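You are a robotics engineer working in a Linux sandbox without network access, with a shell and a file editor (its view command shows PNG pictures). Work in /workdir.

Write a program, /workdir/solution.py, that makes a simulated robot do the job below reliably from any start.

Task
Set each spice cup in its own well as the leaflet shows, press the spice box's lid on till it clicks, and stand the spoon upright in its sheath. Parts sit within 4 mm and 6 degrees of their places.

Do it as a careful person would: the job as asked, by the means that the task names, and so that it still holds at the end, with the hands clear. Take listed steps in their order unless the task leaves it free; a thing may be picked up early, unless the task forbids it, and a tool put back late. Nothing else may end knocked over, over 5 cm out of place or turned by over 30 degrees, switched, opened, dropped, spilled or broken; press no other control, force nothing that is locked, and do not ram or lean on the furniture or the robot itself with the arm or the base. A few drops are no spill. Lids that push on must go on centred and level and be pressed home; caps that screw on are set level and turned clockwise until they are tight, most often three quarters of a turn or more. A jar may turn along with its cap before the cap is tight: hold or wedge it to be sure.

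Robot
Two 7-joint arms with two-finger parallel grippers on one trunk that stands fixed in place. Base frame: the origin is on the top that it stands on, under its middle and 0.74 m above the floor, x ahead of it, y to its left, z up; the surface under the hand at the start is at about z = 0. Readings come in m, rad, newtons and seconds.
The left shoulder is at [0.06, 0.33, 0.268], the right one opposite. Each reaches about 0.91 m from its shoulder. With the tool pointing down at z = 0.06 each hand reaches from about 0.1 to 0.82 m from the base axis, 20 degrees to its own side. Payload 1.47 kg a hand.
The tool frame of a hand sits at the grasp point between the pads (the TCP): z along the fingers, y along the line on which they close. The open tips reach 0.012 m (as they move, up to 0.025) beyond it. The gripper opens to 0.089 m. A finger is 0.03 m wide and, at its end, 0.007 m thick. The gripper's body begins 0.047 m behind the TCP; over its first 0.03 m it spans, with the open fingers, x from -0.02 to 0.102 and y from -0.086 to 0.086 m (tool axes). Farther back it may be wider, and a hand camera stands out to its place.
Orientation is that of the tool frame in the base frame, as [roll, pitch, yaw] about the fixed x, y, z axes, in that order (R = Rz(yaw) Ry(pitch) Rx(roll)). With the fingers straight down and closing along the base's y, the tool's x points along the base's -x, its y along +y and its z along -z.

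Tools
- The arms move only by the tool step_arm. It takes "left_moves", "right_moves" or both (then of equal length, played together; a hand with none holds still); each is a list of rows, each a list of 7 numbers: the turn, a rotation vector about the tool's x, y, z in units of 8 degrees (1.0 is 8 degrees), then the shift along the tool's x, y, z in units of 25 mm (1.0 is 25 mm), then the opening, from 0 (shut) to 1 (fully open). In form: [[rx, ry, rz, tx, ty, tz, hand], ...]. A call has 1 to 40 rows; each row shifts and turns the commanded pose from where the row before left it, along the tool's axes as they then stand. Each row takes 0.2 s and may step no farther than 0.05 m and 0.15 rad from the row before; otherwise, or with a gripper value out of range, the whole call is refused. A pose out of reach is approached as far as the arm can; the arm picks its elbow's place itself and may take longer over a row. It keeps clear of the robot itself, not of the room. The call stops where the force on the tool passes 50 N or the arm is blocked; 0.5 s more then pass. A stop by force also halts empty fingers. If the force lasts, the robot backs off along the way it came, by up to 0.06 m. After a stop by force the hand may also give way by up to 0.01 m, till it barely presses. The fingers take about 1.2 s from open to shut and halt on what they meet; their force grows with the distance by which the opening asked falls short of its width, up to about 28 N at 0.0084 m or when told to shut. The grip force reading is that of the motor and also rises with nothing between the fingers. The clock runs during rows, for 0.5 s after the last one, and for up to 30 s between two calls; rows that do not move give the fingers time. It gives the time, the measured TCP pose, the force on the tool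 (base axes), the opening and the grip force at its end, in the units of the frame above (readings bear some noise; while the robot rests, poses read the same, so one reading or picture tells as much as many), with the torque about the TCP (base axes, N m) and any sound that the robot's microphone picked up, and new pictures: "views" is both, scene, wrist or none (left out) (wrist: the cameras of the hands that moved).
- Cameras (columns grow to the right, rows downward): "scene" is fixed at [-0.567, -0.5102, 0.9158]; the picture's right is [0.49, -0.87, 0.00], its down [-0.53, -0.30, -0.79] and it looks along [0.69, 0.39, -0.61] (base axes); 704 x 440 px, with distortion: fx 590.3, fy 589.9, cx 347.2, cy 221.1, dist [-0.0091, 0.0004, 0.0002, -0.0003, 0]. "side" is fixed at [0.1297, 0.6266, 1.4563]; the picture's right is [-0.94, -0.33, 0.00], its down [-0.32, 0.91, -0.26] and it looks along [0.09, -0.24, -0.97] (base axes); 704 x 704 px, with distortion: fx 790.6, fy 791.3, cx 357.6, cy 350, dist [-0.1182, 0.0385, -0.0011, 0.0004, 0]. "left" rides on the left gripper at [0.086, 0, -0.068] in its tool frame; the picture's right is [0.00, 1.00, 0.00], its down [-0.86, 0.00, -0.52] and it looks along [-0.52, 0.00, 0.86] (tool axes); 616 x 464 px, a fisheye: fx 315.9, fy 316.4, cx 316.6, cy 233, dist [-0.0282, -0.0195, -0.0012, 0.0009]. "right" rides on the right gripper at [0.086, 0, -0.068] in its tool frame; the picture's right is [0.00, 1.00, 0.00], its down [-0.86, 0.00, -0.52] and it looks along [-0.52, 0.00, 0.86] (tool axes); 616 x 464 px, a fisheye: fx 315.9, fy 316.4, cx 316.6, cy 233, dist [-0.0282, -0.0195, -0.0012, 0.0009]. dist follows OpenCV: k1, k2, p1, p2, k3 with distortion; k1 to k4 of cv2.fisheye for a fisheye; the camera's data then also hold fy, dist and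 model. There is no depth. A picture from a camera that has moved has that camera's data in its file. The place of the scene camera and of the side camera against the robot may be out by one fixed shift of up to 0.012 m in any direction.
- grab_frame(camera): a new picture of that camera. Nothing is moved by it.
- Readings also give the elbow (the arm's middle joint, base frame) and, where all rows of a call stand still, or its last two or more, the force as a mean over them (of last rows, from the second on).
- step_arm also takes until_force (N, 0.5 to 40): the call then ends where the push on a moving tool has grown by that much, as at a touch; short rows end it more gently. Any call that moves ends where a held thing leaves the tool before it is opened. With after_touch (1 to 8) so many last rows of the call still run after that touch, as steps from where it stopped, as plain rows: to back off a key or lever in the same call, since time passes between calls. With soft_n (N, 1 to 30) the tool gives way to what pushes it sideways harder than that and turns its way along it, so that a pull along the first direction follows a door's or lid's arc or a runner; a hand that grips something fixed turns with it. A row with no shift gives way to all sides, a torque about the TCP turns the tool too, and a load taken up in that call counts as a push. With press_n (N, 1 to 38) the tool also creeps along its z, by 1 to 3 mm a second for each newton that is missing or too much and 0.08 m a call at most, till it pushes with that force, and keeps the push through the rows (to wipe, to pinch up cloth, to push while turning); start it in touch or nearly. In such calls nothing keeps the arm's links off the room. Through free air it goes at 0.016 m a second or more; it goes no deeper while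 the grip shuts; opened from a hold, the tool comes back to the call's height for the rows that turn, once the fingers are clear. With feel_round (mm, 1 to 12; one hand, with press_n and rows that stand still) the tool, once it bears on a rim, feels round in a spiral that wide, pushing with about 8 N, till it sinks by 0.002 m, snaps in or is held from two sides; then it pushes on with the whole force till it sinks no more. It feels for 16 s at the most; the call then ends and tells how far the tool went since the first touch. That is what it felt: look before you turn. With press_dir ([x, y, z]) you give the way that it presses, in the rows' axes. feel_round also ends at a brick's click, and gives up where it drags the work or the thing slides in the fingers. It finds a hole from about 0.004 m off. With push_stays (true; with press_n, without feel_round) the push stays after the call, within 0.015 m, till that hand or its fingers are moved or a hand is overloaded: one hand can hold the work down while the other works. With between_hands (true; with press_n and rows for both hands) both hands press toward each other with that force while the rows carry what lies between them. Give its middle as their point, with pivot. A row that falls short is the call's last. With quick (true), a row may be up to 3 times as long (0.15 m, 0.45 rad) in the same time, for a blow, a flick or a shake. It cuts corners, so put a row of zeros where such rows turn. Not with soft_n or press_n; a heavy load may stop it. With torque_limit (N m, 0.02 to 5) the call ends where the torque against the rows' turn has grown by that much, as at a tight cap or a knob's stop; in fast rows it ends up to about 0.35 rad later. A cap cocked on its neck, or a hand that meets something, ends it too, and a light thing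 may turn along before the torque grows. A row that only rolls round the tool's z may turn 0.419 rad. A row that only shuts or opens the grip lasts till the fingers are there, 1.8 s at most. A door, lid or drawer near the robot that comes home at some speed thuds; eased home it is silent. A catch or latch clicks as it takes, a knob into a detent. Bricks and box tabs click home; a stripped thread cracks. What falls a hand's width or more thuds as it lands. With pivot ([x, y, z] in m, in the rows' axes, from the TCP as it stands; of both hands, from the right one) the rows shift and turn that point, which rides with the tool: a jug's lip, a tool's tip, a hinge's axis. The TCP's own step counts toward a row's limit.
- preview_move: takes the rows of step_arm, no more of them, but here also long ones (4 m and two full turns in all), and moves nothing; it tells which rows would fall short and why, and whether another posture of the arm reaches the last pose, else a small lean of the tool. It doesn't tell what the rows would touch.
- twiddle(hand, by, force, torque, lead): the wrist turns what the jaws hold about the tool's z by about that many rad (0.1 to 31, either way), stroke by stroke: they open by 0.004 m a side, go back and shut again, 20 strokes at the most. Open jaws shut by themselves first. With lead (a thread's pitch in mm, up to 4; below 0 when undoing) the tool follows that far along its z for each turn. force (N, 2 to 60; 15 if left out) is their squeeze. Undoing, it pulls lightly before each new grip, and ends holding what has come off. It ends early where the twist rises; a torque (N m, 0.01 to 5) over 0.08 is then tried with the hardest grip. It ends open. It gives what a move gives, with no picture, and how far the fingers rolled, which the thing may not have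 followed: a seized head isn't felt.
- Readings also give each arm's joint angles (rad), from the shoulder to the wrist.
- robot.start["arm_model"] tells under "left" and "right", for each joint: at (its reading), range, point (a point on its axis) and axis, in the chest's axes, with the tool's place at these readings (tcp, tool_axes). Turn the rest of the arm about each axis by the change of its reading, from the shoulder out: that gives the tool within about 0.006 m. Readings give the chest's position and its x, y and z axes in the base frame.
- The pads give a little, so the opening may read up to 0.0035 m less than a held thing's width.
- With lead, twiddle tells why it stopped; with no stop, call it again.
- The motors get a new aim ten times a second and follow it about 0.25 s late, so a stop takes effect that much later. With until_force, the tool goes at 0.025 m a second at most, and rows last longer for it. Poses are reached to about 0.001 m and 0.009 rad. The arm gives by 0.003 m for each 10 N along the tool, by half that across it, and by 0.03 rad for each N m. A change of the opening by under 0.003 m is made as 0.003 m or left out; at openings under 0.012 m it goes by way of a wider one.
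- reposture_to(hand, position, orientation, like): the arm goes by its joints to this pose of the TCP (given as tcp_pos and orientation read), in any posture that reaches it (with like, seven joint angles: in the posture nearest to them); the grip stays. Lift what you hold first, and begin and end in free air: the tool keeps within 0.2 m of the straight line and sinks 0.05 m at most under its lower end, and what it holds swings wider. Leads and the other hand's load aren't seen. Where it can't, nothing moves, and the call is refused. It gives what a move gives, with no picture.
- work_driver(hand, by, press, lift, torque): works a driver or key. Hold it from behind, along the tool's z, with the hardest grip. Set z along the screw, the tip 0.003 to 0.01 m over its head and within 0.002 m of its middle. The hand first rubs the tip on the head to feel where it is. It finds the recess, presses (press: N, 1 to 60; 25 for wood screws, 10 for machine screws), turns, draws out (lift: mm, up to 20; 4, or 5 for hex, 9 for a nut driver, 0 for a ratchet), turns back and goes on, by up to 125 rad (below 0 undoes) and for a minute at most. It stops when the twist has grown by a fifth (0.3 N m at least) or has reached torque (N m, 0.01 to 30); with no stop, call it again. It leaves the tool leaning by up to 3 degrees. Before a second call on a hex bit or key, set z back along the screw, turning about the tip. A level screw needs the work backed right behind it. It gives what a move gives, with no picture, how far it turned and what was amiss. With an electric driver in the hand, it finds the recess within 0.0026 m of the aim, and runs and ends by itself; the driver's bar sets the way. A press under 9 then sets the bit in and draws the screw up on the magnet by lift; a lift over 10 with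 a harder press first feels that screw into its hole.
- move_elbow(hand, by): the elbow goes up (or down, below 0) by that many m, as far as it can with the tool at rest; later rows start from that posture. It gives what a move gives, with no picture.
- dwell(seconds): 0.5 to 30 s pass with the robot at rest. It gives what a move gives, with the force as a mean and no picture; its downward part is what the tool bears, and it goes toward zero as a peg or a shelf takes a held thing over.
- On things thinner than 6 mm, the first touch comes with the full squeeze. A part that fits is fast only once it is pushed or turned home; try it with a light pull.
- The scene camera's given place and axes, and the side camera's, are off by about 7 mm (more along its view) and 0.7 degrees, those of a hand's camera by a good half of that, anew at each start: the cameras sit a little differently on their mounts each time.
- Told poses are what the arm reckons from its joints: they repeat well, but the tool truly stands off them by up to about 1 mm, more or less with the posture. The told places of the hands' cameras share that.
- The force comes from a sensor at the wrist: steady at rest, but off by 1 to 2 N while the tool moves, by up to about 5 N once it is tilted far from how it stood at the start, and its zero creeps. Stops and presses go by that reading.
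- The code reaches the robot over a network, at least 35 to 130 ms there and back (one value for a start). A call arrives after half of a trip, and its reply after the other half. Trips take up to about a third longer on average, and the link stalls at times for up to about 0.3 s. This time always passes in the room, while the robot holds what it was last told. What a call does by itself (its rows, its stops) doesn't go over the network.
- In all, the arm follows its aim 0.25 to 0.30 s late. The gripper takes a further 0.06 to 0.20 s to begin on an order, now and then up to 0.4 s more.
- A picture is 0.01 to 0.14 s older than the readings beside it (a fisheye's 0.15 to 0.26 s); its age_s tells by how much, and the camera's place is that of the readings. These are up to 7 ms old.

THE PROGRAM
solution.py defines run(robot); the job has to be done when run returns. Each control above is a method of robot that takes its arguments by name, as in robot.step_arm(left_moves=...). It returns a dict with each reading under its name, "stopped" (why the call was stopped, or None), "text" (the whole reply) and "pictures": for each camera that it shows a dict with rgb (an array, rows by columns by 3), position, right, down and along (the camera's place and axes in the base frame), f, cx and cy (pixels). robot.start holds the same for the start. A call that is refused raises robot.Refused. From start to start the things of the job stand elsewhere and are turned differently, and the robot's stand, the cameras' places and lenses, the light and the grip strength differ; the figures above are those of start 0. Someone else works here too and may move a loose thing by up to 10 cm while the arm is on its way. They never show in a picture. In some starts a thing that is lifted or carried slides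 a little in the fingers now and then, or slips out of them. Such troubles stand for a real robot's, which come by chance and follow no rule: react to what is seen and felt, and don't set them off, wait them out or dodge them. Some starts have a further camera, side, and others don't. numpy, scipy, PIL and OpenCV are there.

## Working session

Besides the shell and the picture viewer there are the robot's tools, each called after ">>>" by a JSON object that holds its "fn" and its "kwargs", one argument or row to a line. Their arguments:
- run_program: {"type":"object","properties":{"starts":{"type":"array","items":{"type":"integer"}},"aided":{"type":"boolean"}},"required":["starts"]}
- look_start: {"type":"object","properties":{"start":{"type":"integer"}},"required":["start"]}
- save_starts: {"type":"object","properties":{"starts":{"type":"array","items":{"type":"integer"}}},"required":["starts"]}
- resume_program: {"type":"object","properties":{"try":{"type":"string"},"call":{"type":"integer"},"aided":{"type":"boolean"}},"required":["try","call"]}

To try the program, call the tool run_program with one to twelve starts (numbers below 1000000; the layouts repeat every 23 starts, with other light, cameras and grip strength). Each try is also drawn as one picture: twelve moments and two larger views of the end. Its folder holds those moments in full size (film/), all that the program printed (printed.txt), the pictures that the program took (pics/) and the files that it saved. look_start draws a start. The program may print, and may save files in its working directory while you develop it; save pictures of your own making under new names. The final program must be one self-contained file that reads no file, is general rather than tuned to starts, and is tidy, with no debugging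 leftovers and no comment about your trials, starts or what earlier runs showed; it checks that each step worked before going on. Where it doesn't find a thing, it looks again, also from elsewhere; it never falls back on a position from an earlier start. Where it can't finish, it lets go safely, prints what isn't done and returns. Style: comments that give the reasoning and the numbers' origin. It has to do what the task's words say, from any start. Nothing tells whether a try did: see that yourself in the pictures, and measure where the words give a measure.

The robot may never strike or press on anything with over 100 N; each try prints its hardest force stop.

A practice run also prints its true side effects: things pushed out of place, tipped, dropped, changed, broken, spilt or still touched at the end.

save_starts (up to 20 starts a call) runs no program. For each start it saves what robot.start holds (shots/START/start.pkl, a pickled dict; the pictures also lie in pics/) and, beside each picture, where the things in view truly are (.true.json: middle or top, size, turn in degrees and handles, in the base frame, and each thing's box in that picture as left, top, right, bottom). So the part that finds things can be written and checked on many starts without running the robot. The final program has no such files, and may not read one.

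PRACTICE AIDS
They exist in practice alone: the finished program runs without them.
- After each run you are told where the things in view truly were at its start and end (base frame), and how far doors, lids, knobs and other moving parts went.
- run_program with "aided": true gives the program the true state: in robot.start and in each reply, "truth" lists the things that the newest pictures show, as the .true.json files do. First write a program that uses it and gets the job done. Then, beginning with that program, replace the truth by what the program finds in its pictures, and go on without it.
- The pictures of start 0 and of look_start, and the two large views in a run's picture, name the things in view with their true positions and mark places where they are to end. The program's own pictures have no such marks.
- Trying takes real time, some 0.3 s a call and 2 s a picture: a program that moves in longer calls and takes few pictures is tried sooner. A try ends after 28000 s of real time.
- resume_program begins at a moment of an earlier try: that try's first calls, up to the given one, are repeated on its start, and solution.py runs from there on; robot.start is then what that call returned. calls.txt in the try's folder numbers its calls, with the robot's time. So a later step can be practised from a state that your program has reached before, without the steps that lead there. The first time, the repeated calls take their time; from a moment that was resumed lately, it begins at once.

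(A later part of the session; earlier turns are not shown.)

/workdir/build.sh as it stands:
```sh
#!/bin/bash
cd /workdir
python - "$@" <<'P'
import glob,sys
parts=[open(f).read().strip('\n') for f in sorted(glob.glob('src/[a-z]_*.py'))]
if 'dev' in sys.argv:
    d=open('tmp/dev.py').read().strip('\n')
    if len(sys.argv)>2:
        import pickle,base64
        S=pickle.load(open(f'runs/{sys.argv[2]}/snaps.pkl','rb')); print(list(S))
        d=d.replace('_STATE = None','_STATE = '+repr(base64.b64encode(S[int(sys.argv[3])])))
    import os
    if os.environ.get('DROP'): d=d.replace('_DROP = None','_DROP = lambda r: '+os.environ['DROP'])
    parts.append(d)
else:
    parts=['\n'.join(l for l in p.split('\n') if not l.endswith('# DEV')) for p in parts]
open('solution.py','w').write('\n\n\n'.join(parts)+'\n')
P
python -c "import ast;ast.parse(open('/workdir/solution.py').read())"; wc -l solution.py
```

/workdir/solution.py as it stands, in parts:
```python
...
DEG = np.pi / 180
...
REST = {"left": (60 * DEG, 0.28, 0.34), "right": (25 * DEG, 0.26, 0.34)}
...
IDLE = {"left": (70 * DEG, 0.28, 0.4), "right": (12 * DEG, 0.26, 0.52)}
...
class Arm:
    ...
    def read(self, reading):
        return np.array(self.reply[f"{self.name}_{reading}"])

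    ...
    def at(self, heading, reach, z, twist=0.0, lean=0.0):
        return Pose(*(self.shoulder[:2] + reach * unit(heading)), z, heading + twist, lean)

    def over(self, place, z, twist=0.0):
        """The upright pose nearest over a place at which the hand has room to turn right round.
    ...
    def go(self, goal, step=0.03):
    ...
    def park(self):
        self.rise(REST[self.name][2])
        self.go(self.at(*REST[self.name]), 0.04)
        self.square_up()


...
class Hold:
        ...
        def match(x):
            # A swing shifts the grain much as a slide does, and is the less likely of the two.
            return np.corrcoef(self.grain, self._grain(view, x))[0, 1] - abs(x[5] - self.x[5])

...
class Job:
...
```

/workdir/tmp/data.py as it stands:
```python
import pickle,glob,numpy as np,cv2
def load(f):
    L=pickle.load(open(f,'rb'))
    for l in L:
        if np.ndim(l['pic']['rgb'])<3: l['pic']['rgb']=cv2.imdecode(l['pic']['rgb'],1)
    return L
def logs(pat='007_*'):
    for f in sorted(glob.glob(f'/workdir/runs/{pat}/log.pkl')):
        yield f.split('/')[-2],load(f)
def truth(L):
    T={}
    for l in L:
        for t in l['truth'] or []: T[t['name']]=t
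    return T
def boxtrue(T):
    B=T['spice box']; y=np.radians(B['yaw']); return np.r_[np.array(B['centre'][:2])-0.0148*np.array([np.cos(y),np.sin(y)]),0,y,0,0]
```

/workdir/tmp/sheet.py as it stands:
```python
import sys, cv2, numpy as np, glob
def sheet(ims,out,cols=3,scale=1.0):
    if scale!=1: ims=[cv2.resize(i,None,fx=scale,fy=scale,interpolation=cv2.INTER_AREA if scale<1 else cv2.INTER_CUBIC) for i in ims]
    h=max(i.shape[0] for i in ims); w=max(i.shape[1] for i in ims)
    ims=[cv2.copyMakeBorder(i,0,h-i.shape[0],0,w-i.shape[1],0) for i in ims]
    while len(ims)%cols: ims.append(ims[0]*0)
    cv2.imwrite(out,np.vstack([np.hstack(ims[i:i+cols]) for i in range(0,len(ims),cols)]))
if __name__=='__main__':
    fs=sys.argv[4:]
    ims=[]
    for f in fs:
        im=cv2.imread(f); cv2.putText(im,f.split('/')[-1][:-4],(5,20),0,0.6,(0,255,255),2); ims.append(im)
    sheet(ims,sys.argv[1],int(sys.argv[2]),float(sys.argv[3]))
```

```bash
cd /workdir; cat tmp/dev.py; cat tmp/brief.sh; cat tmp/show.py; ls runs/029_start108; cut -c1-170 runs/029_start108/out.txt | sed -n 1,200p | grep -v "^box\|^high\|^hold\|^pre " | head -90
```

```text
# ---- development harness (not part of the final program)
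import zlib as _zlib, base64 as _b64, pickle as _pickle, builtins as _b, traceback as _tb, sys as _sys, time as _time
_run = run
_STATE = None
_DROP = None
_MODEL = {'left': {'point': [[0.06, 0.33, 0.0]], 'axis': [[0.0, 0.0, -1.0]]}, 'right': {'point': [[0.06, -0.33, 0.0]], 'axis': [[0.0, 0.0, 1.0]]}}
def run(robot):
    global print
    out = open('out.txt', 'w'); log = []; calls = [0]; notes = []; last = {}
    def P(*a):
        _b.print(f'[{calls[0]}]', *a, file=out, flush=True)
        if str(a[0]).startswith(('Setback', 'Not', 'MOVED')): notes.append(f'[{calls[0]}] ' + ' '.join(map(str, a))[:90])
    print = P
    def stack():
        f = _sys._getframe(2); names = []
        while f and f.f_code.co_name != 'run':
            if f.f_code.co_name not in ('persist', 'snapped', 'step', '<listcomp>', '<lambda>'): names.append(f.f_code.co_name)
            f = f.f_back
        return '/'.join(names[::-1])
    rng = np.random.default_rng(_zlib.crc32(np.asarray(robot.start['pictures']['left']['rgb']).tobytes()) if not _STATE else 0)
    begin = dict(robot.start)
    if _STATE:
        fake = dict(right=[1, 0, 0], down=[0, 1, 0], along=[0, 0, 1], position=np.zeros(3))
        begin['pictures'] = dict(left=fake, right=fake); begin.setdefault('arm_model', _MODEL); begin.setdefault('chest position', [0, 0, .2679])
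    plan = _DROP(rng) if _DROP else {}
    class Spy:
        start = begin; Refused = robot.Refused
        def __getattr__(self, name):
            def call(**k):
                tag = stack(); arm = last.get('job') and last['job'].arm
                if name == 'step_arm' and tag.endswith('put_home/carry/go') and plan.get(arm.hold.name):
                    key = arm.name + '_moves'; rows = k[key]; where, lean, roll, dx, dy = plan[arm.hold.name].pop(0)
                    P('MOVED DROP', arm.hold.name, round(where, 2), round(lean), round(roll), round(dx, 3), round(dy, 3))
                    up = -(0.004 + arm.hold.part.radius * np.sin(np.radians(max(abs(lean), abs(roll))))) / 0.025
                    rows = rows[:max(1, int(len(rows) * where))] + [[0, 0, 0, dx / .1, dy / .1, up / 4, 0]] * 4 + [[roll / 80, lean / 80, 0, 0, 0, 0, 0]] * 10
                    for i in range(0, len(rows), 40): robot.step_arm(**{key: rows[i:i + 40]}); calls[0] += 1
                    robot.step_arm(**{key: [[0] * 6 + [min(1, (arm.hold.part.width + .03) / .089)]]}); calls[0] += 1
                    k = {key: [[-roll / 80, -lean / 80, 0, 0, 0, -0.12, 0.9]] * 10 + [[0] * 7] * 8}
                r = getattr(robot, name)(**k); calls[0] += 1
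                if name != 'preview_move':
                    h = k.get('hand') or ('left' if 'left_moves' in k else 'right')
                    _b.print(f"[{calls[0]}]    {tag} {h[0]} t={r['time']} p={r[h+'_tcp_pos']} w={r[h+'_grip_width']} F={r[h+'_force']} J={np.round(r[h+'_joint angles'],1).tolist()}",
                             r['stopped'] or '', r.get('heard') or '', file=out, flush=True)
                elif 'short' in r['text']: _b.print(f'[{calls[0]}]    preview', r['text'][:150], file=out)
                for cam, pic in r['pictures'].items():
                    log.append(dict(tag=tag, call=calls[0], cam=cam, pic=pic, state={a: v for a, v in r.items() if a not in ('pictures', 'truth')}, truth=r.get('truth')))
                return r
            return call
    _persist = Job.persist; index = [0]; snaps = {}
    state = _pickle.loads(_zlib.decompress(_b64.b64decode(_STATE))) if _STATE else None
    def persist(job, step):
        index[0] += 1; last['job'] = job
        if state and index[0] < state['index']: return
        if state and index[0] == state['index']:
            job.table.__dict__.update(state['table']); job.arm = job.arms[state['arm']]; calls[0] = state['call']
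            for a, m in zip(job.arms, state['mounts']): a.mount[:] = m; a.opening = float(a.read('grip_width'))
        def snapped():
            snaps[calls[0]] = _zlib.compress(_pickle.dumps(dict(index=index[0], call=calls[0], table=job.table.__dict__, arm=job.arms.index(job.arm), mounts=[a.mount for a in job.arms])))
            P('STEP', index[0]); return step()
        return _persist(job, snapped)
    Job.persist = persist
    t0 = _time.process_time()
    try: _run(Spy())
    except BaseException: P('Not done: crash'); _tb.print_exc(file=out); notes.append(_tb.format_exc()[-200:])
    for l in log: l['pic'] = dict(l['pic'], rgb=cv2.imencode('.png', np.asarray(l['pic']['rgb']))[1])
    _pickle.dump(log, open('log.pkl', 'wb')); _pickle.dump(snaps, open('snaps.pkl', 'wb'))
    _b.print(f'cpu {_time.process_time()-t0:.0f}', '; '.join(n[:60] for n in notes if 'Not' in n or 'Trace' in n or 'Error' in n), sum('Setback' in n for n in notes), 'setbacks')
#!/bin/bash
# brief.sh RUN [width] : non-motion lines, without routine ones
grep -v '^\[[0-9]*\]    ' /workdir/runs/$1/out.txt | grep -vE '^\[[0-9]+\] (box|STEP|high -?[01]\.|cup .* (0\.[7-9][0-9]*|1\.0)$|pre .* (0\.[89][0-9]*|1\.0)$|fallen cup \[\]|chosen 0\.[0-2])' | sed -E 's/np.float64\(([^)]*)\)/\1/g' | python3 -c "
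import sys,re
for l in sys.stdin:
    l=l.rstrip()
    m=re.match(r'(\[\d+\] (lying|fallen) \w+) (\[\(.*)',l)
    if m: l=m.group(1)+' '+str(sorted(eval(m.group(3)),reverse=True)[:3])
    print(l[:${2:-150}])"
import sys,cv2
from data import *
from sheet import sheet
# show.py RUN cols scale call... (a-b for ranges)
L=load(glob.glob(f'/workdir/runs/{sys.argv[1]}*/log.pkl')[0]); want=[[int(x) for x in a.split('-')] for a in sys.argv[4:]]
ims=[]
for l in L:
    if any(w[0]<=l['call']<=w[-1] for w in want):
        im=l['pic']['rgb'][:,:,::-1].copy(); cv2.putText(im,f"{l['call']} {'/'.join(l['tag'].split('/')[-3:-1])}",(5,25),0,0.8,(0,255,255),2); ims.append(im)
sheet(ims,'/workdir/tmp/a.png',int(sys.argv[2]),float(sys.argv[3]))
calls.txt
film
film.png
log.pkl
out.txt
pics
printed.txt
snaps.pkl
solution.py
[0] STEP 1
[1]    prepare/park/rise/go r t=1.0 p=[0.4621, 0.0181, 0.3395] w=0.0887 F=[0.0, 0.2, 0.0] J=[0.6, 0.2, 0.2, 1.5, -0.0, 1.5, -2.4]  
[2]    prepare/park/go r t=6.3 p=[0.2954, -0.2197, 0.3399] w=0.0887 F=[0.1, -0.2, 0.1] J=[0.2, -0.8, 0.2, 2.3, 0.1, 1.6, -0.1]  
[3]    prepare/park/go l t=10.5 p=[0.1999, 0.5723, 0.3406] w=0.0887 F=[-0.2, -0.1, 0.2] J=[-0.7, -0.7, -0.2, 2.3, -0.1, 1.5, 0.2]  
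[4]    prepare/park/square_up l t=11.6 p=[0.2002, 0.5722, 0.3404] w=0.0887 F=[0.4, 0.0, 0.1] J=[-1.0, -0.7, -0.0, 2.3, -0.0, 1.5, 0.0]  
[5]    prepare/sweep/use/park/go l t=12.5 p=[0.1991, 0.5721, 0.3405] w=0.0887 F=[0.1, 0.0, 0.0] J=[-1.0, -0.7, -0.0, 2.3, -0.0, 1.5, 0.0]  
[6]    prepare/sweep/use/go l t=13.5 p=[0.156, 0.5932, 0.3993] w=0.0887 F=[0.0, -0.6, -0.2] J=[-1.1, -0.6, -0.1, 2.1, -0.0, 1.7, 0.1]  
[7]    prepare/sweep/park/go r t=14.3 p=[0.2956, -0.2203, 0.34] w=0.0887 F=[0.1, 0.1, 0.1] J=[0.2, -0.8, 0.2, 2.3, 0.1, 1.6, -0.2]  
[8]    prepare/sweep/go r t=16.6 p=[0.33, -0.0081, 0.331] w=0.0887 F=[0.3, -0.1, 0.3] J=[0.3, -0.5, 0.4, 2.2, 0.2, 1.1, -0.2]  
[9]    prepare/sweep/look r t=17.4 p=[0.33, -0.0086, 0.331] w=0.0887 F=[0.1, 0.0, 0.1] J=[0.3, -0.5, 0.4, 2.2, 0.2, 1.1, -0.2]  
[10]    prepare/sweep/go r t=19.5 p=[0.1173, -0.0056, 0.3297] w=0.0887 F=[-0.1, -0.2, -0.1] J=[0.7, -0.7, 0.5, 2.3, 0.4, 1.4, -0.4]  
[11]    prepare/sweep/look r t=20.3 p=[0.1178, -0.0054, 0.3298] w=0.0887 F=[0.1, 0.0, 0.1] J=[0.7, -0.7, 0.5, 2.3, 0.4, 1.4, -0.4]  
[12]    prepare/sweep/use/park/rise/go r t=21.4 p=[0.1402, -0.005, 0.3401] w=0.0887 F=[0.0, -0.2, 0.1] J=[0.6, -0.6, 0.5, 2.2, 0.3, 1.5, -0.3]  
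[13]    prepare/sweep/use/park/go r t=23.8 p=[0.2951, -0.2202, 0.3399] w=0.0887 F=[-0.2, 0.0, 0.0] J=[0.2, -0.8, 0.1, 2.3, 0.1, 1.6, -0.1]  
[14]    prepare/sweep/use/go r t=25.5 p=[0.3151, -0.2755, 0.5201] w=0.0887 F=[-0.3, -0.1, -0.2] J=[0.1, -0.5, 0.0, 1.6, 0.0, 2.0, -0.0]  
[15]    prepare/sweep/park/go l t=26.5 p=[0.2002, 0.5721, 0.3397] w=0.0887 F=[0.2, -0.3, -0.5] J=[-1.0, -0.7, -0.0, 2.3, -0.0, 1.5, 0.0]  
[16]    prepare/sweep/go l t=28.1 p=[0.3028, 0.4698, 0.3311] w=0.0887 F=[0.0, 0.0, 0.2] J=[-0.8, -0.7, 0.2, 2.3, 0.1, 1.5, -0.1]  
[17]    prepare/sweep/look l t=29.0 p=[0.3025, 0.4703, 0.3312] w=0.0887 F=[0.0, 0.0, 0.3] J=[-0.8, -0.7, 0.2, 2.3, 0.1, 1.5, -0.1]  
[18]    prepare/sweep/go l t=30.7 p=[0.476, 0.5709, 0.3302] w=0.0887 F=[0.3, 0.2, -0.4] J=[-0.8, -0.2, 0.2, 2.1, 0.1, 1.0, -0.1]  
[19]    prepare/sweep/look l t=31.5 p=[0.4757, 0.5704, 0.3298] w=0.0887 F=[0.2, 0.0, -0.1] J=[-0.8, -0.2, 0.2, 2.1, 0.1, 1.0, -0.1]  
[20]    prepare/sweep/go l t=33.8 p=[0.559, 0.286, 0.3296] w=0.0887 F=[0.0, -0.2, 0.2] J=[-0.5, -0.2, 0.5, 2.0, 0.1, 1.0, -0.1]  
[21]    prepare/sweep/look l t=34.6 p=[0.5592, 0.2867, 0.3293] w=0.0887 F=[0.2, 0.1, 0.1] J=[-0.5, -0.2, 0.5, 2.0, 0.1, 1.0, -0.1]  
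[22]    prepare/sweep/go l t=37.2 p=[0.3648, 0.0727, 0.3298] w=0.0887 F=[-0.2, -0.6, 0.1] J=[-0.1, -0.6, 0.6, 2.3, 0.4, 1.1, -0.4]  
[23]    prepare/sweep/look l t=38.0 p=[0.3653, 0.0729, 0.3299] w=0.0887 F=[0.1, 0.4, 0.3] J=[-0.1, -0.6, 0.6, 2.3, 0.4, 1.1, -0.4]  
[24]    prepare/sweep/go l t=40.0 p=[0.1778, 0.0768, 0.3301] w=0.0887 F=[0.0, 0.2, 0.1] J=[0.2, -0.9, 0.6, 2.3, 0.4, 1.6, -0.5]  
[25]    prepare/sweep/look l t=40.8 p=[0.1782, 0.0768, 0.33] w=0.0887 F=[0.1, 0.0, -0.1] J=[0.2, -0.9, 0.6, 2.3, 0.4, 1.6, -0.5]  
[26]    prepare/calibrate/look_down/travel/go l t=44.8 p=[0.4148, 0.0846, 0.3007] w=0.0887 F=[0.3, 0.3, 0.1] J=[-0.2, -0.2, 0.8, 2.0, 0.2, 1.3, -0.1]  
[27]    prepare/calibrate/look_down/look l t=45.6 p=[0.414, 0.0847, 0.3004] w=0.0887 F=[0.3, 0.1, -0.1] J=[-0.2, -0.2, 0.8, 2.0, 0.2, 1.3, -0.1]  
[28]    prepare/calibrate/look_down/travel/go l t=47.2 p=[0.4134, 0.0836, 0.1602] w=0.0887 F=[0.1, -0.2, 0.2] J=[-0.2, -0.1, 0.8, 2.3, 0.1, 0.9, -0.1]  
[29]    prepare/calibrate/look_down/look l t=48.1 p=[0.4135, 0.0839, 0.1604] w=0.0887 F=[0.3, 0.0, 0.0] J=[-0.2, -0.1, 0.8, 2.3, 0.1, 0.9, -0.1]  
[30]    prepare/calibrate/look_down/travel/go l t=51.4 p=[0.3548, 0.1435, 0.1699] w=0.0887 F=[0.2, 0.1, -0.2] J=[-0.3, -0.5, 0.8, 2.5, 0.4, 1.0, 1.0]  
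[31]    prepare/calibrate/look_down/look l t=52.2 p=[0.3548, 0.1435, 0.1699] w=0.0887 F=[0.1, 0.1, -0.1] J=[-0.3, -0.5, 0.8, 2.5, 0.4, 1.0, 1.0]  
[32]    prepare/calibrate/look_down/travel/go l t=57.7 p=[0.3369, 0.1195, 0.1698] w=0.0887 F=[0.2, 0.5, -0.1] J=[0.2, -0.4, 0.4, 2.6, 0.2, 0.9, -1.5]  
[33]    prepare/calibrate/look_down/look l t=58.6 p=[0.3368, 0.1195, 0.1697] w=0.0887 F=[0.3, 0.3, 0.1] J=[0.2, -0.4, 0.4, 2.6, 0.2, 0.9, -1.5]  
[34]    prepare/use/park/rise/go l t=60.9 p=[0.3373, 0.1197, 0.3404] w=0.0887 F=[0.4, 0.0, 0.1] J=[0.2, -0.5, 0.3, 2.1, 0.2, 1.4, -1.5]  
[35]    prepare/use/park/go l t=66.7 p=[0.2009, 0.5722, 0.3421] w=0.0887 F=[0.1, -0.3, -0.2] J=[-0.9, -0.7, -0.1, 2.3, -0.1, 1.5, 0.1]  
[36]    prepare/use/go l t=67.8 p=[0.1557, 0.5938, 0.3997] w=0.0887 F=[0.2, 0.3, -0.1] J=[-0.9, -0.6, -0.2, 2.1, -0.1, 1.7, 0.1]  
[37]    prepare/calibrate/look_down/travel/go r t=71.3 p=[0.409, 0.1039, 0.2984] w=0.0887 F=[0.3, -0.4, 0.7] J=[0.5, 0.3, 0.5, 1.5, -0.1, 1.4, 0.1]  
[38]    prepare/calibrate/look_down/look r t=72.2 p=[0.4092, 0.1037, 0.2984] w=0.0887 F=[-0.1, 0.0, 0.3] J=[0.5, 0.3, 0.5, 1.5, -0.1, 1.4, 0.1]  
[39]    prepare/calibrate/look_down/travel/go r t=73.7 p=[0.4114, 0.1039, 0.1609] w=0.0887 F=[0.2, 0.1, 0.6] J=[0.5, 0.4, 0.4, 1.8, -0.2, 1.0, 0.1]  
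[40]    prepare/calibrate/look_down/look r t=74.5 p=[0.4111, 0.1037, 0.1605] w=0.0887 F=[0.1, -0.4, 0.4] J=[0.5, 0.4, 0.4, 1.8, -0.2, 1.0, 0.1]  
[41]    prepare/calibrate/look_down/travel/go r t=77.6 p=[0.3479, 0.0488, 0.17] w=0.0887 F=[0.5, 0.1, 0.2] J=[0.3, 0.1, 0.7, 2.1, -0.1, 0.9, -1.3]  
[42]    prepare/calibrate/look_down/look r t=78.4 p=[0.3482, 0.049, 0.1701] w=0.0887 F=[0.2, 0.0, 0.2] J=[0.3, 0.1, 0.7, 2.1, -0.1, 0.9, -1.3]  
[43]    prepare/calibrate/look_down/travel/go r t=83.9 p=[0.3702, 0.0305, 0.1699] w=0.0887 F=[-0.2, 0.1, 0.2] J=[0.4, 0.1, 0.5, 2.1, -0.0, 0.9, 1.4]  
[44]    prepare/calibrate/look_down/look r t=84.8 p=[0.3701, 0.0306, 0.17] w=0.0887 F=[0.0, 0.0, 0.4] J=[0.4, 0.1, 0.5, 2.1, -0.0, 0.9, 1.4]  
[44] STEP 2
[45]    seat_cup/fetch/approach/arm_for/use/park/rise/go r t=98.5 p=[0.3697, 0.0306, 0.34] w=0.0887 F=[-0.2, -0.1, 0.5] J=[0.4, -0.0, 0.5, 1.7, 0.0, 1.4, 1.4]  
[46]    seat_cup/fetch/approach/arm_for/use/park/go r t=101.1 p=[0.295, -0.2194, 0.3398] w=0.0887 F=[0.4, 0.1, 0.4] J=[0.4, -0.8, 0.0, 2.3, 0.0, 1.5, -0.0]  
[47]    seat_cup/fetch/approach/arm_for/use/go r t=102.8 p=[0.314, -0.2761, 0.5202] w=0.0887 F=[-0.1, -0.6, -0.4] J=[0.3, -0.5, -0.1, 1.6, -0.0, 2.0, 0.0]  
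[48]    seat_cup/fetch/approach/travel/go l t=105.7 p=[0.3589, 0.3568, 0.169] w=0.0887 F=[0.5, 0.2, -0.2] J=[-0.4, -0.5, 0.3, 2.7, 0.2, 1.0, -0.1]  
[49]    seat_cup/fetch/approach/square_up l t=106.8 p=[0.3588, 0.3568, 0.1689] w=0.0887 F=[-0.1, 0.0, 0.2] J=[-0.1, -0.5, -0.0, 2.7, -0.0, 1.0, 0.0]  
[50] chosen 0.0 15 0 0.0 0.07
[51]    seat_cup/fetch/approach/go l t=108.8 p=[0.3591, 0.3572, 0.1571] w=0.0699 F=[0.1, 0.1, 0.2] J=[-0.1, -0.5, 0.0, 2.7, 0.0, 0.9, 0.2]  
[52]    seat_cup/fetch/look l t=109.6 p=[0.3592, 0.3571, 0.1574] w=0.0699 F=[0.1, 0.1, 0.1] J=[-0.1, -0.5, 0.0, 2.7, 0.0, 0.9, 0.2]  
[53]    seat_cup/fetch/take/go l t=111.8 p=[0.3591, 0.3569, 0.079] w=0.0699 F=[-0.1, -0.3, 0.2] J=[-0.1, -0.3, 0.1, 2.8, 0.0, 0.6, 0.2]  
[54]    seat_cup/fetch/take/look l t=112.6 p=[0.3592, 0.357, 0.0794] w=0.0699 F=[0.2, -0.3, 0.2] J=[-0.1, -0.3, 0.1, 2.8, 0.0, 0.6, 0.2]  
[54] pre salt [-0.1 -0.3] 0.98
[55]    seat_cup/fetch/take/feel l t=115.5 p=[0.3591, 0.357, 0.0465] w=0.0699 F=[0.7, 0.0, 0.1] J=[-0.1, -0.2, 0.1, 2.8, 0.0, 0.5, 0.3]  
[56]    seat_cup/fetch/take/grip l t=117.5 p=[0.3592, 0.357, 0.0464] w=0.0507 F=[0.4, 0.1, 0.2] J=[-0.1, -0.2, 0.1, 2.8, 0.0, 0.5, 0.3]  
[57]    seat_cup/fetch/take/look l t=118.3 p=[0.3592, 0.357, 0.0464] w=0.0507 F=[0.4, -0.1, 0.4] J=[-0.1, -0.2, 0.1, 2.8, 0.0, 0.5, 0.3]  
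[58]    seat_cup/put_home/carry/lift/go l t=119.8 p=[0.3594, 0.3569, 0.1052] w=0.0507 F=[0.1, 0.3, -1.1] J=[-0.1, -0.4, 0.1, 2.8, 0.0, 0.7, 0.2]  
[59]    seat_cup/put_home/carry/go l t=123.7 p=[0.3998, 0.092, 0.1041] w=0.0507 F=[0.3, -0.2, -0.6] J=[0.2, 0.0, 0.4, 2.4, -0.0, 0.7, 0.7]  
[60]    seat_cup/put_home/look l t=124.5 p=[0.3998, 0.0928, 0.1037] w=0.0507 F=[0.2, -0.2, -0.7] J=[0.2, 0.0, 0.4, 2.4, -0.0, 0.7, 0.7]  
[60] box [-0.1 -0.1  0.  -1.6  0.   0. ] 0.8 0.65
[61]    seat_cup/put_home/go l t=126.0 p=[0.4008, 0.0924, 0.077] w=0.0507 F=[0.2, -0.2, -0.4] J=[0.2, 0.1, 0.4, 2.4, -0.1, 0.6, 0.7]  
[62]    seat_cup/put_home/look l t=127.0 p=[0.4008, 0.0924, 0.0773] w=0.0507 F=[0.1, -0.2, -0.5] J=[0.2, 0.1, 0.4, 2.4, -0.1, 0.6, 0.7]  
[62] box [-0.1  0.2  0.  -0.2  0.   0. ] 0.76 0.61
[63]    seat_cup/put_home/go l t=127.9 p=[0.4009, 0.0923, 0.0763] w=0.0507 F=[-0.1, -0.1, -0.6] J=[0.2, 0.1, 0.4, 2.4, -0.1, 0.6, 0.8]  
[64]    seat_cup/put_home/lower/feel l t=130.8 p=[0.401, 0.0923, 0.0504] w=0.0507 F=[0.1, 0.0, 0.6] J=[0.2, 0.2, 0.4, 2.4, -0.1, 0.6, 0.8] stopped in row 11 (left hand): 
[64] high 0.0
[65]    seat_cup/let_go/grip l t=131.8 p=[0.4009, 0.0923, 0.0504] w=0.0557 F=[0.1, -0.1, 0.5] J=[0.2, 0.2, 0.4, 2.4, -0.1, 0.6, 0.8]  
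[66]    seat_cup/let_go/go l t=133.6 p=[0.4016, 0.0926, 0.0808] w=0.0557 F=[0.2, 0.0, -0.1] J=[0.2, 0.1, 0.4, 2.4, -0.1, 0.6, 0.7]  
[67]    seat_cup/check_cup/rise/go l t=134.8 p=[0.4014, 0.0924, 0.1404] w=0.0557 F=[0.1, 0.0, 0.0] J=[0.2, -0.1, 0.4, 2.4, 0.0, 0.8, 0.7]  
[68]    seat_cup/check_cup/look l t=135.7 p=[0.401, 0.0927, 0.1395] w=0.0557 F=[0.2, 0.1, 0.1] J=[0.2, -0.1, 0.4, 2.4, 0.0, 0.8, 0.7]  
[68] cup salt [0.7 0.1] 0.79
[68] STEP 3
[69]    seat_cup/fetch/approach/rise/go l t=136.8 p=[0.4009, 0.0923, 0.1702] w=0.0557 F=[0.1, 0.1, -0.1] J=[0.2, -0.1, 0.4, 2.3, 0.1, 0.9, 0.7]  
[70]    seat_cup/fetch/approach/travel/go l t=139.0 p=[0.3071, 0.2903, 0.1699] w=0.0557 F=[0.4, -0.3, 0.5] J=[0.1, -0.8, 0.1, 2.8, 0.0, 1.1, -0.0]  
[71] chosen 0.43 0 15 0.0 0.07
[72]    seat_cup/fetch/approach/go l t=140.7 p=[0.2595, 0.298, 0.1522] w=0.0695 F=[0.1, -0.3, 0.2] J=[0.1, -0.7, 0.1, 2.8, 0.0, 1.3, -0.0]  
[73]    seat_cup/fetch/look l t=141.5 p=[0.2592, 0.2982, 0.1524] w=0.0695 F=[0.1, -0.1, 0.1] J=[0.1, -0.7, 0.1, 2.8, 0.0, 1.3, -0.0]  
[74]    seat_cup/fetch/take/go l t=143.6 p=[0.2404, 0.301, 0.0779] w=0.0695 F=[0.2, -0.1, 0.0] J=[0.1, -0.5, 0.1, 3.0, 0.0, 1.0, -0.0]  
[75]    seat_cup/fetch/take/look l t=144.4 p=[0.2404, 0.3012, 0.0781] w=0.0695 F=[0.1, -0.1, 0.2] J=[0.1, -0.6, 0.1, 3.0, 0.0, 1.0, -0.0]  
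[75] pre chilli [-1.3  0.3] 0.17
[75] Setback: the chilli is not where it was.
[75] STEP 3
[76]    seat_cup/fetch/search/look_near/rise/go l t=145.9 p=[0.2559, 0.2981, 0.1381] w=0.0695 F=[-0.3, -0.1, 0.1] J=[0.1, -0.6, 0.1, 2.8, 0.0, 1.2, -0.0]  
[77]    seat_cup/fetch/search/look_near/rise/go l t=147.9 p=[0.3063, 0.2897, 0.3305] w=0.0695 F=[-0.4, 0.2, -0.2] J=[0.1, -0.8, 0.0, 2.4, 0.0, 1.5, -0.0]  
[78]    seat_cup/fetch/search/look_near/look_down/travel/go l t=150.4 p=[0.3038, 0.275, 0.3298] w=0.0887 F=[0.2, 0.0, 0.2] J=[0.4, -0.8, -0.1, 2.4, -0.1, 1.5, -0.7]  
[79]    seat_cup/fetch/search/look_near/look_down/look l t=151.2 p=[0.3039, 0.2746, 0.3297] w=0.0887 F=[0.5, 0.1, 0.0] J=[0.4, -0.8, -0.1, 2.4, -0.1, 1.5, -0.7]  
```

```bash
cd /workdir; tmp/brief.sh 029_start108 140 | sed -n 8,80p; grep -n "blocked" runs/029_start108/out.txt | cut -c1-420; grep "^\[\(17[0-9]\|18[0-9]\|40[5-9]\|41[0-4]\)\]    " runs/029_start108/out.txt | sed -E 's/ w=[^ ]* F=\[[^]]*\]//; s/seat_cup\/fetch\///' | cut -c1-170
```

```text
[183] detour [ 1.    -0.041  0.035]
[192] detour [ 0.018 -0.034  0.004]
[198] detour [ 0.005 -0.036  1.   ]
[205] detour [ 1.    -0.018  0.039]
[221] detour [ 0.033 -0.013  0.009]
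[254] strays []
[276] strays []
[276] Setback: the mustard seed is not found.
[282] strays [[0.402, -0.037, 0.026]]
[286] detour [ 1.    -0.041  0.036]
[295] detour [ 0.018 -0.023  0.004]
[302] detour [ 0.004 -0.025  1.   ]
[308] detour [ 1.    -0.019  0.039]
[324] detour [ 0.033 -0.013  0.009]
[358] strays []
[380] strays []
[380] Setback: the mustard seed is not found.
[386] strays [[0.402, -0.037, 0.026]]
[390] detour [ 1.    -0.042  0.036]
[399] fallen cup [(0.31, 0.81, 1.0, 80), (0.3, 0.8, 1.0, 81)]
[399] MOVED fallen mustard seed [ 0.4357 -0.0393  0.0168] 80 0.81
[399] detour [ 0.018 -0.021  1.   ]
[407] detour [ 1.    -0.026  0.02 ]
[411] Setback: the right arm was stopped: stopped in row 5 (right hand): the arm was blocked (forearm on something outside); the commanded p
[413] Setback: the right arm was stopped: stopped in row 2 (right hand): the arm was blocked (forearm on something outside); the commanded p
[417] strays [[0.402, -0.037, 0.026]]
[421] detour [ 1.    -0.041  0.035]
[431] detour [ 0.018 -0.023  0.004]
[437] detour [ 0.003 -0.024  1.   ]
[444] detour [ 1.    -0.017  0.039]
[460] detour [ 0.033 -0.013  0.009]
[494] strays []
[516] strays []
[516] Setback: the mustard seed is not found.
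[516] Not done: setting the mustard seed in its well; setting the cardamom in its well; setting the cumin in its well; setting the coriander
473:[410]    seat_cup/fetch/search/find_fallen/look_round/travel/park/square_up r t=822.2 p=[0.2855, -0.2057, 0.317] w=0.0887 F=[0.5, -0.3, 0.5] J=[-1.6, 0.8, 2.4, 2.2, -0.4, 1.8, 0.5] stopped (right hand): the arm was blocked; the commanded pose is now the measured one 
474:[411]    seat_cup/fetch/search/find_fallen/look_round/travel/go r t=825.0 p=[0.2861, -0.2089, 0.3206] w=0.0887 F=[0.2, -0.1, 0.6] J=[-1.6, 0.8, 2.5, 2.3, -0.4, 1.8, 0.2] stopped in row 5 (right hand): the arm was blocked (forearm on something outside); the commanded pose is now the measured one 
475:[411] Setback: the right arm was stopped: stopped in row 5 (right hand): the arm was blocked (forearm on something outside); the commanded pose is now the measured one.
478:[413]    seat_cup/fetch/search/look_near/look_down/travel/go r t=827.0 p=[0.2871, -0.2061, 0.3289] w=0.0887 F=[0.0, 0.0, 0.4] J=[-1.6, 1.0, 2.6, 2.3, -0.5, 1.7, 0.2] stopped in row 2 (right hand): the arm was blocked (forearm on something outside); the commanded pose is now the measured one 
479:[413] Setback: the right arm was stopped: stopped in row 2 (right hand): the arm was blocked (forearm on something outside); the commanded pose is now the measured one.
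[170]    take/grip r t=297.1 p=[0.2992, -0.0932, 0.0466] J=[0.7, -0.1, 0.1, 2.7, 0.0, 0.5, -0.0]  
[171]    take/look r t=297.9 p=[0.2992, -0.0932, 0.0466] J=[0.7, -0.1, 0.1, 2.7, 0.0, 0.5, -0.0]  
[172]    seat_cup/put_home/carry/lift/go r t=299.4 p=[0.2993, -0.0929, 0.1043] J=[0.7, -0.2, 0.1, 2.7, 0.0, 0.7, -0.0]  
[173]    seat_cup/put_home/carry/go r t=301.0 p=[0.3613, -0.0333, 0.1038] J=[0.7, 0.0, 0.0, 2.4, 0.0, 0.7, -0.6] stopped in row 6 (right hand): the held thing left the to
[174]    search/look_near/rise/go r t=302.1 p=[0.3607, -0.0334, 0.1398] J=[0.7, -0.0, 0.1, 2.4, 0.0, 0.8, -0.6]  
[175]    search/look_near/rise/go r t=304.1 p=[0.361, -0.0333, 0.3302] J=[0.7, -0.2, 0.1, 2.0, 0.0, 1.4, -0.6]  
[176]    search/look_near/look_down/travel/go r t=307.2 p=[0.3762, -0.0331, 0.3302] J=[0.6, -0.2, 0.2, 1.9, 0.0, 1.4, 0.8]  
[177]    search/look_near/look_down/look r t=308.0 p=[0.3761, -0.0332, 0.3302] J=[0.6, -0.2, 0.2, 1.9, 0.0, 1.4, 0.8]  
[178]    search/look_near/look_down/travel/go r t=311.5 p=[0.3615, -0.019, 0.3307] J=[0.7, -0.2, 0.1, 1.9, 0.0, 1.4, -0.8]  
[179]    search/look_near/look_down/look r t=312.3 p=[0.3614, -0.019, 0.3306] J=[0.7, -0.2, 0.1, 1.9, 0.0, 1.4, -0.8]  
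[180]    search/find_fallen/look_round/travel/go r t=319.9 p=[0.396, -0.1167, 0.2984] J=[0.3, -0.3, 0.2, 2.1, 0.1, 1.3, 2.3]  
[181]    search/find_fallen/look_round/look r t=320.7 p=[0.3964, -0.1165, 0.2988] J=[0.3, -0.3, 0.2, 2.1, 0.1, 1.3, 2.3]  
[182]    search/find_fallen/look_round/travel/go r t=324.2 p=[0.4824, -0.0432, 0.3002] J=[0.4, 0.1, 0.2, 1.7, -0.0, 1.3, 0.8]  
[183]    search/find_fallen/look_round/look r t=325.0 p=[0.4825, -0.0432, 0.3002] J=[0.4, 0.1, 0.2, 1.7, -0.0, 1.3, 0.8]  
[184]    search/find_fallen/look_round/travel/park/rise/go r t=326.1 p=[0.4822, -0.0435, 0.3402] J=[0.4, 0.1, 0.2, 1.6, -0.0, 1.4, 0.8]  
[185]    search/find_fallen/look_round/travel/park/go r t=328.9 p=[0.296, -0.2197, 0.3401] J=[0.4, -0.7, 0.0, 2.3, 0.0, 1.5, 0.0]  
[186]    search/find_fallen/look_round/travel/go r t=331.2 p=[0.2956, -0.2196, 0.3402] J=[0.6, -0.8, -0.1, 2.3, -0.1, 1.6, -0.7]  
[187]    search/find_fallen/look_round/travel/go r t=334.4 p=[0.4109, 0.0722, 0.3404] J=[0.8, 0.2, 0.0, 1.5, 0.0, 1.5, -0.8]  
[188]    search/find_fallen/look_round/travel/go r t=336.8 p=[0.4114, 0.0732, 0.1493] J=[0.9, 0.3, -0.0, 1.9, 0.0, 0.9, -0.8]  
[189]    search/find_fallen/look_round/look r t=337.6 p=[0.4114, 0.0731, 0.1493] J=[0.9, 0.3, -0.0, 1.9, 0.0, 0.9, -0.8]  
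[405]    search/find_fallen/look_round/look r t=810.7 p=[0.4677, -0.114, 0.2997] J=[-0.6, -0.1, 1.0, 1.9, 0.1, 1.3, 1.7]  
[406]    search/find_fallen/look_round/travel/go r t=815.6 p=[0.4826, 0.0258, 0.3004] J=[-0.2, 0.5, 1.2, 1.5, -0.5, 1.5, 0.0]  
[407]    search/find_fallen/look_round/look r t=816.4 p=[0.4826, 0.0255, 0.3003] J=[-0.2, 0.5, 1.2, 1.5, -0.5, 1.5, 0.0]  
[408]    search/find_fallen/look_round/travel/park/rise/go r t=817.5 p=[0.4826, 0.0248, 0.3393] J=[-0.2, 0.5, 1.2, 1.4, -0.5, 1.6, 0.0]  
[409]    search/find_fallen/look_round/travel/park/go r t=819.9 p=[0.295, -0.2201, 0.3389] J=[-1.7, 1.0, 2.6, 2.3, -0.4, 1.7, 0.6]  
[410]    search/find_fallen/look_round/travel/park/square_up r t=822.2 p=[0.2855, -0.2057, 0.317] J=[-1.6, 0.8, 2.4, 2.2, -0.4, 1.8, 0.5] stopped (right hand): the arm wa
[411]    search/find_fallen/look_round/travel/go r t=825.0 p=[0.2861, -0.2089, 0.3206] J=[-1.6, 0.8, 2.5, 2.3, -0.4, 1.8, 0.2] stopped in row 5 (right hand): the arm was 
[412]    search/look_near/rise/go r t=826.1 p=[0.2854, -0.2075, 0.3301] J=[-1.6, 1.0, 2.6, 2.3, -0.5, 1.7, 0.2]  
[413]    search/look_near/look_down/travel/go r t=827.0 p=[0.2871, -0.2061, 0.3289] J=[-1.6, 1.0, 2.6, 2.3, -0.5, 1.7, 0.2] stopped in row 2 (right hand): the arm was blo
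[414]    search/look_near/look_down/travel/go r t=829.2 p=[0.3752, -0.0334, 0.331] J=[-1.5, 0.2, 2.4, 1.9, -0.2, 1.4, 0.9]  
```

```bash
cd /workdir/tmp; tmp=1; python show.py 029_start108 3 0.7 177-196; ./brief.sh 029_start108 140 | sed -n 1,8p; grep "^\[\(39[0-9]\|40[0-9]\)\]    " ../runs/029_start108/out.txt | sed -E 's/ w=[^ ]* F=\[[^]]*\]//; s/seat_cup\/fetch\/search\/find_fallen\/look_round//' | grep -v look | cut -c1-170
```

```text
[71] chosen 0.43 0 15 0.0 0.07
[75] pre chilli [-1.3  0.3] 0.17
[75] Setback: the chilli is not where it was.
[83] chosen 0.47 0 20 0.0 0.07
[110] Setback: the chilli slipped out of the fingers.
[173] Setback: the mustard seed slipped out of the fingers.
[179] strays [[0.403, -0.037, 0.026]]
[183] detour [ 1.    -0.041  0.035]
[391]    /travel/park/rise/go r t=779.7 p=[0.4829, -0.0439, 0.3394] J=[0.1, 0.1, 0.5, 1.6, -0.1, 1.4, 0.8]  
[392]    /travel/park/go r t=781.7 p=[0.2954, -0.2203, 0.3402] J=[0.1, -0.8, 0.2, 2.3, 0.1, 1.6, -0.2]  
[393]    /travel/park/square_up r t=782.9 p=[0.2953, -0.2204, 0.3406] J=[0.4, -0.7, -0.0, 2.3, -0.0, 1.6, 0.0]  
[394]    /travel/go r t=784.9 p=[0.2959, -0.2199, 0.3398] J=[0.7, -0.8, -0.1, 2.3, -0.1, 1.5, -0.7]  
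[395]    /travel/go r t=787.5 p=[0.4102, 0.0733, 0.3405] J=[0.9, 0.2, 0.0, 1.5, -0.0, 1.5, -0.8]  
[396]    /travel/go r t=789.3 p=[0.4108, 0.0731, 0.1499] J=[0.9, 0.3, -0.0, 1.9, 0.0, 0.9, -0.8]  
[398]    /travel/go r t=793.4 p=[0.342, -0.0325, 0.1497] J=[0.8, -0.1, 0.0, 2.4, 0.0, 0.8, -2.4]  
[400]    /travel/park/rise/go r t=797.9 p=[0.3427, -0.0325, 0.3404] J=[0.7, -0.2, 0.1, 2.0, 0.0, 1.4, -2.4]  
[401]    /travel/park/go r t=803.1 p=[0.2956, -0.2197, 0.3405] J=[0.2, -0.8, 0.2, 2.3, 0.1, 1.6, -0.1]  
[402]    /travel/go r t=807.0 p=[0.2958, -0.2194, 0.3407] J=[-0.4, -0.9, 0.5, 2.3, 0.4, 1.6, 1.4]  
[403]    /travel/go r t=808.8 p=[0.4675, -0.1105, 0.3408] J=[-0.6, -0.1, 1.0, 1.8, 0.1, 1.4, 1.7]  
[404]    /travel/go r t=809.9 p=[0.4673, -0.1137, 0.2992] J=[-0.6, -0.1, 1.0, 1.9, 0.1, 1.3, 1.7]  
[406]    /travel/go r t=815.6 p=[0.4826, 0.0258, 0.3004] J=[-0.2, 0.5, 1.2, 1.5, -0.5, 1.5, 0.0]  
[408]    /travel/park/rise/go r t=817.5 p=[0.4826, 0.0248, 0.3393] J=[-0.2, 0.5, 1.2, 1.4, -0.5, 1.6, 0.0]  
[409]    /travel/park/go r t=819.9 p=[0.295, -0.2201, 0.3389] J=[-1.7, 1.0, 2.6, 2.3, -0.4, 1.7, 0.6]  
```

View /workdir/tmp/a.png

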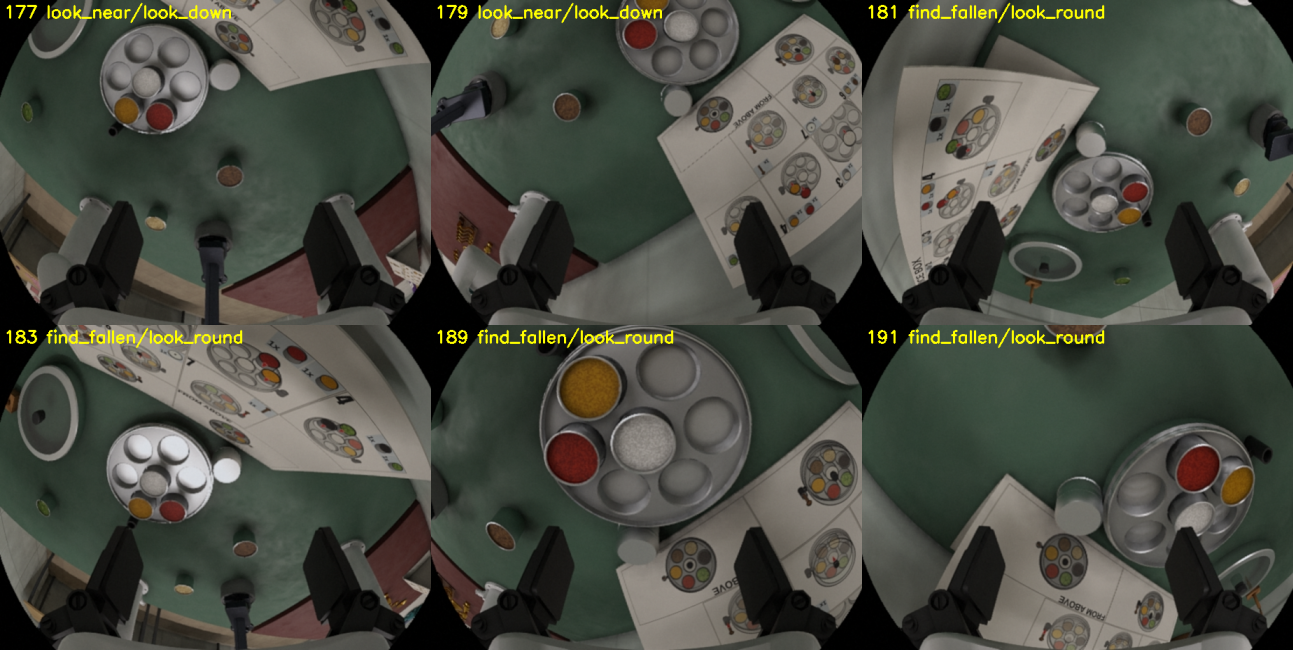

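```bash
cd /workdir; grep -l "move_elbow" runs/*/solution.py | head -3; python - <<'E'
import re,glob,numpy as np
for h in 'lr':
    rows=[]
    for f in sorted(glob.glob('/workdir/runs/02[6-9]_*/out.txt')):
        m=0;w=None
        for l in open(f):
            a=re.match(r'\[(\d+)\]    (\S+) (\w) t=.*J=(\[[^]]*\])',l)
            if a and a.group(3)==h and int(a.group(1))>7:
                J=eval(a.group(4))
                if abs(J[2])>m: m=abs(J[2]); w=(a.group(1),a.group(2)[-50:],J)
        rows.append((m,f.split('/')[-2],w))
    for r in sorted(rows,key=lambda r:-r[0])[:7]: print(h,r)
E
```

```text
l (2.9, '027_start11', ('374', 'find_spoon/search/find_fallen/look_round/travel/go', [-2.0, 0.7, 2.9, 2.9, -0.2, 1.0, 3.1]))
l (2.8, '027_start13', ('318', 'stand_spoon/find_spoon/search/sweep/use/park/go', [1.5, 0.7, -2.8, 2.3, 0.2, 1.6, -0.3]))
l (2.8, '028_start17', ('591', 'fetch/search/find_fallen/look_round/travel/park/go', [1.5, 0.8, -2.8, 2.3, 0.3, 1.6, -0.3]))
l (2.1, '026_start9', ('376', 'stand_spoon/put_home/lower/feel', [-0.7, -0.6, 2.1, 2.4, -0.4, 1.1, 2.4]))
l (2.0, '026_start10', ('407', 'stand_spoon/put_home/lower/feel', [0.3, -1.4, -2.0, 3.1, -0.9, 1.0, -1.5]))
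l (2.0, '028_start15', ('307', 'seat_cup/fetch/set_aside/lower/feel', [2.1, -1.0, -2.0, 2.9, -0.1, 0.4, -2.0]))
l (2.0, '029_start102', ('159', 'seat_cup/fetch/set_aside/lower/feel', [1.4, -1.2, -2.0, 2.2, -0.4, 1.3, -2.0]))
r (2.7, '029_start108', ('423', 'fetch/search/find_fallen/look_round/travel/park/go', [-1.9, 0.9, 2.7, 2.3, -0.4, 1.6, 0.5]))
r (1.0, '027_start6', ('379', 'find_spoon/search/find_fallen/look_round/travel/go', [-0.0, -1.0, 1.0, 2.7, 0.8, 1.2, 2.1]))
r (0.9, '026_start6', ('38', 'prepare/calibrate/look_down/travel/go', [0.2, 0.3, 0.9, 2.0, -0.3, 1.0, -1.2]))
r (0.9, '027_start9', ('38', 'prepare/calibrate/look_down/travel/go', [0.2, 0.4, 0.9, 1.9, -0.3, 1.0, -1.2]))
r (0.8, '028_start17', ('41', 'prepare/calibrate/look_down/travel/go', [0.3, 0.2, 0.8, 2.0, -0.2, 1.0, -1.3]))
r (0.8, '028_start6', ('41', 'prepare/calibrate/look_down/travel/go', [0.2, 0.3, 0.8, 2.0, -0.2, 1.0, -1.2]))
r (0.8, '029_start106', ('42', 'prepare/calibrate/look_down/travel/go', [0.3, 0.2, 0.8, 2.0, -0.2, 1.0, -1.3]))
```

```bash
cd /workdir; cp solution.py tmp/sol_dev_backup.py; ./build.sh >/dev/null; cat >> solution.py <<'E'


def run(robot):
    job = Job(robot)
    for arm in job.arms:
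        arm.park()
    job.arms[1].go(job.arms[1].at(*IDLE["left"]))
    arm = job.arms[0]
    def show(t): print(t, arm.read("joint angles").round(2).tolist(), arm.read("elbow"), arm.read("tcp_pos"), arm.reply["time"], arm.reply["stopped"])
    for goal in [arm.at(*REST["right"], 130*DEG), arm.over([0.467,-0.11],0.34,130*DEG), arm.over([0.483,0.026],0.34,45*DEG), arm.at(*REST["right"]), arm.over([0.3,0.0],0.3,-130*DEG), arm.over([0.2,-0.1],0.2,150*DEG), arm.over([0.2,-0.1],0.2,-150*DEG)]:
        arm.go(goal, 0.04); show("go")
        arm.reply = robot.move_elbow(hand="right", by=0.2); show("  elbow")
    print(arm.reply["text"][:400])
E
```

```text
(no output)
```

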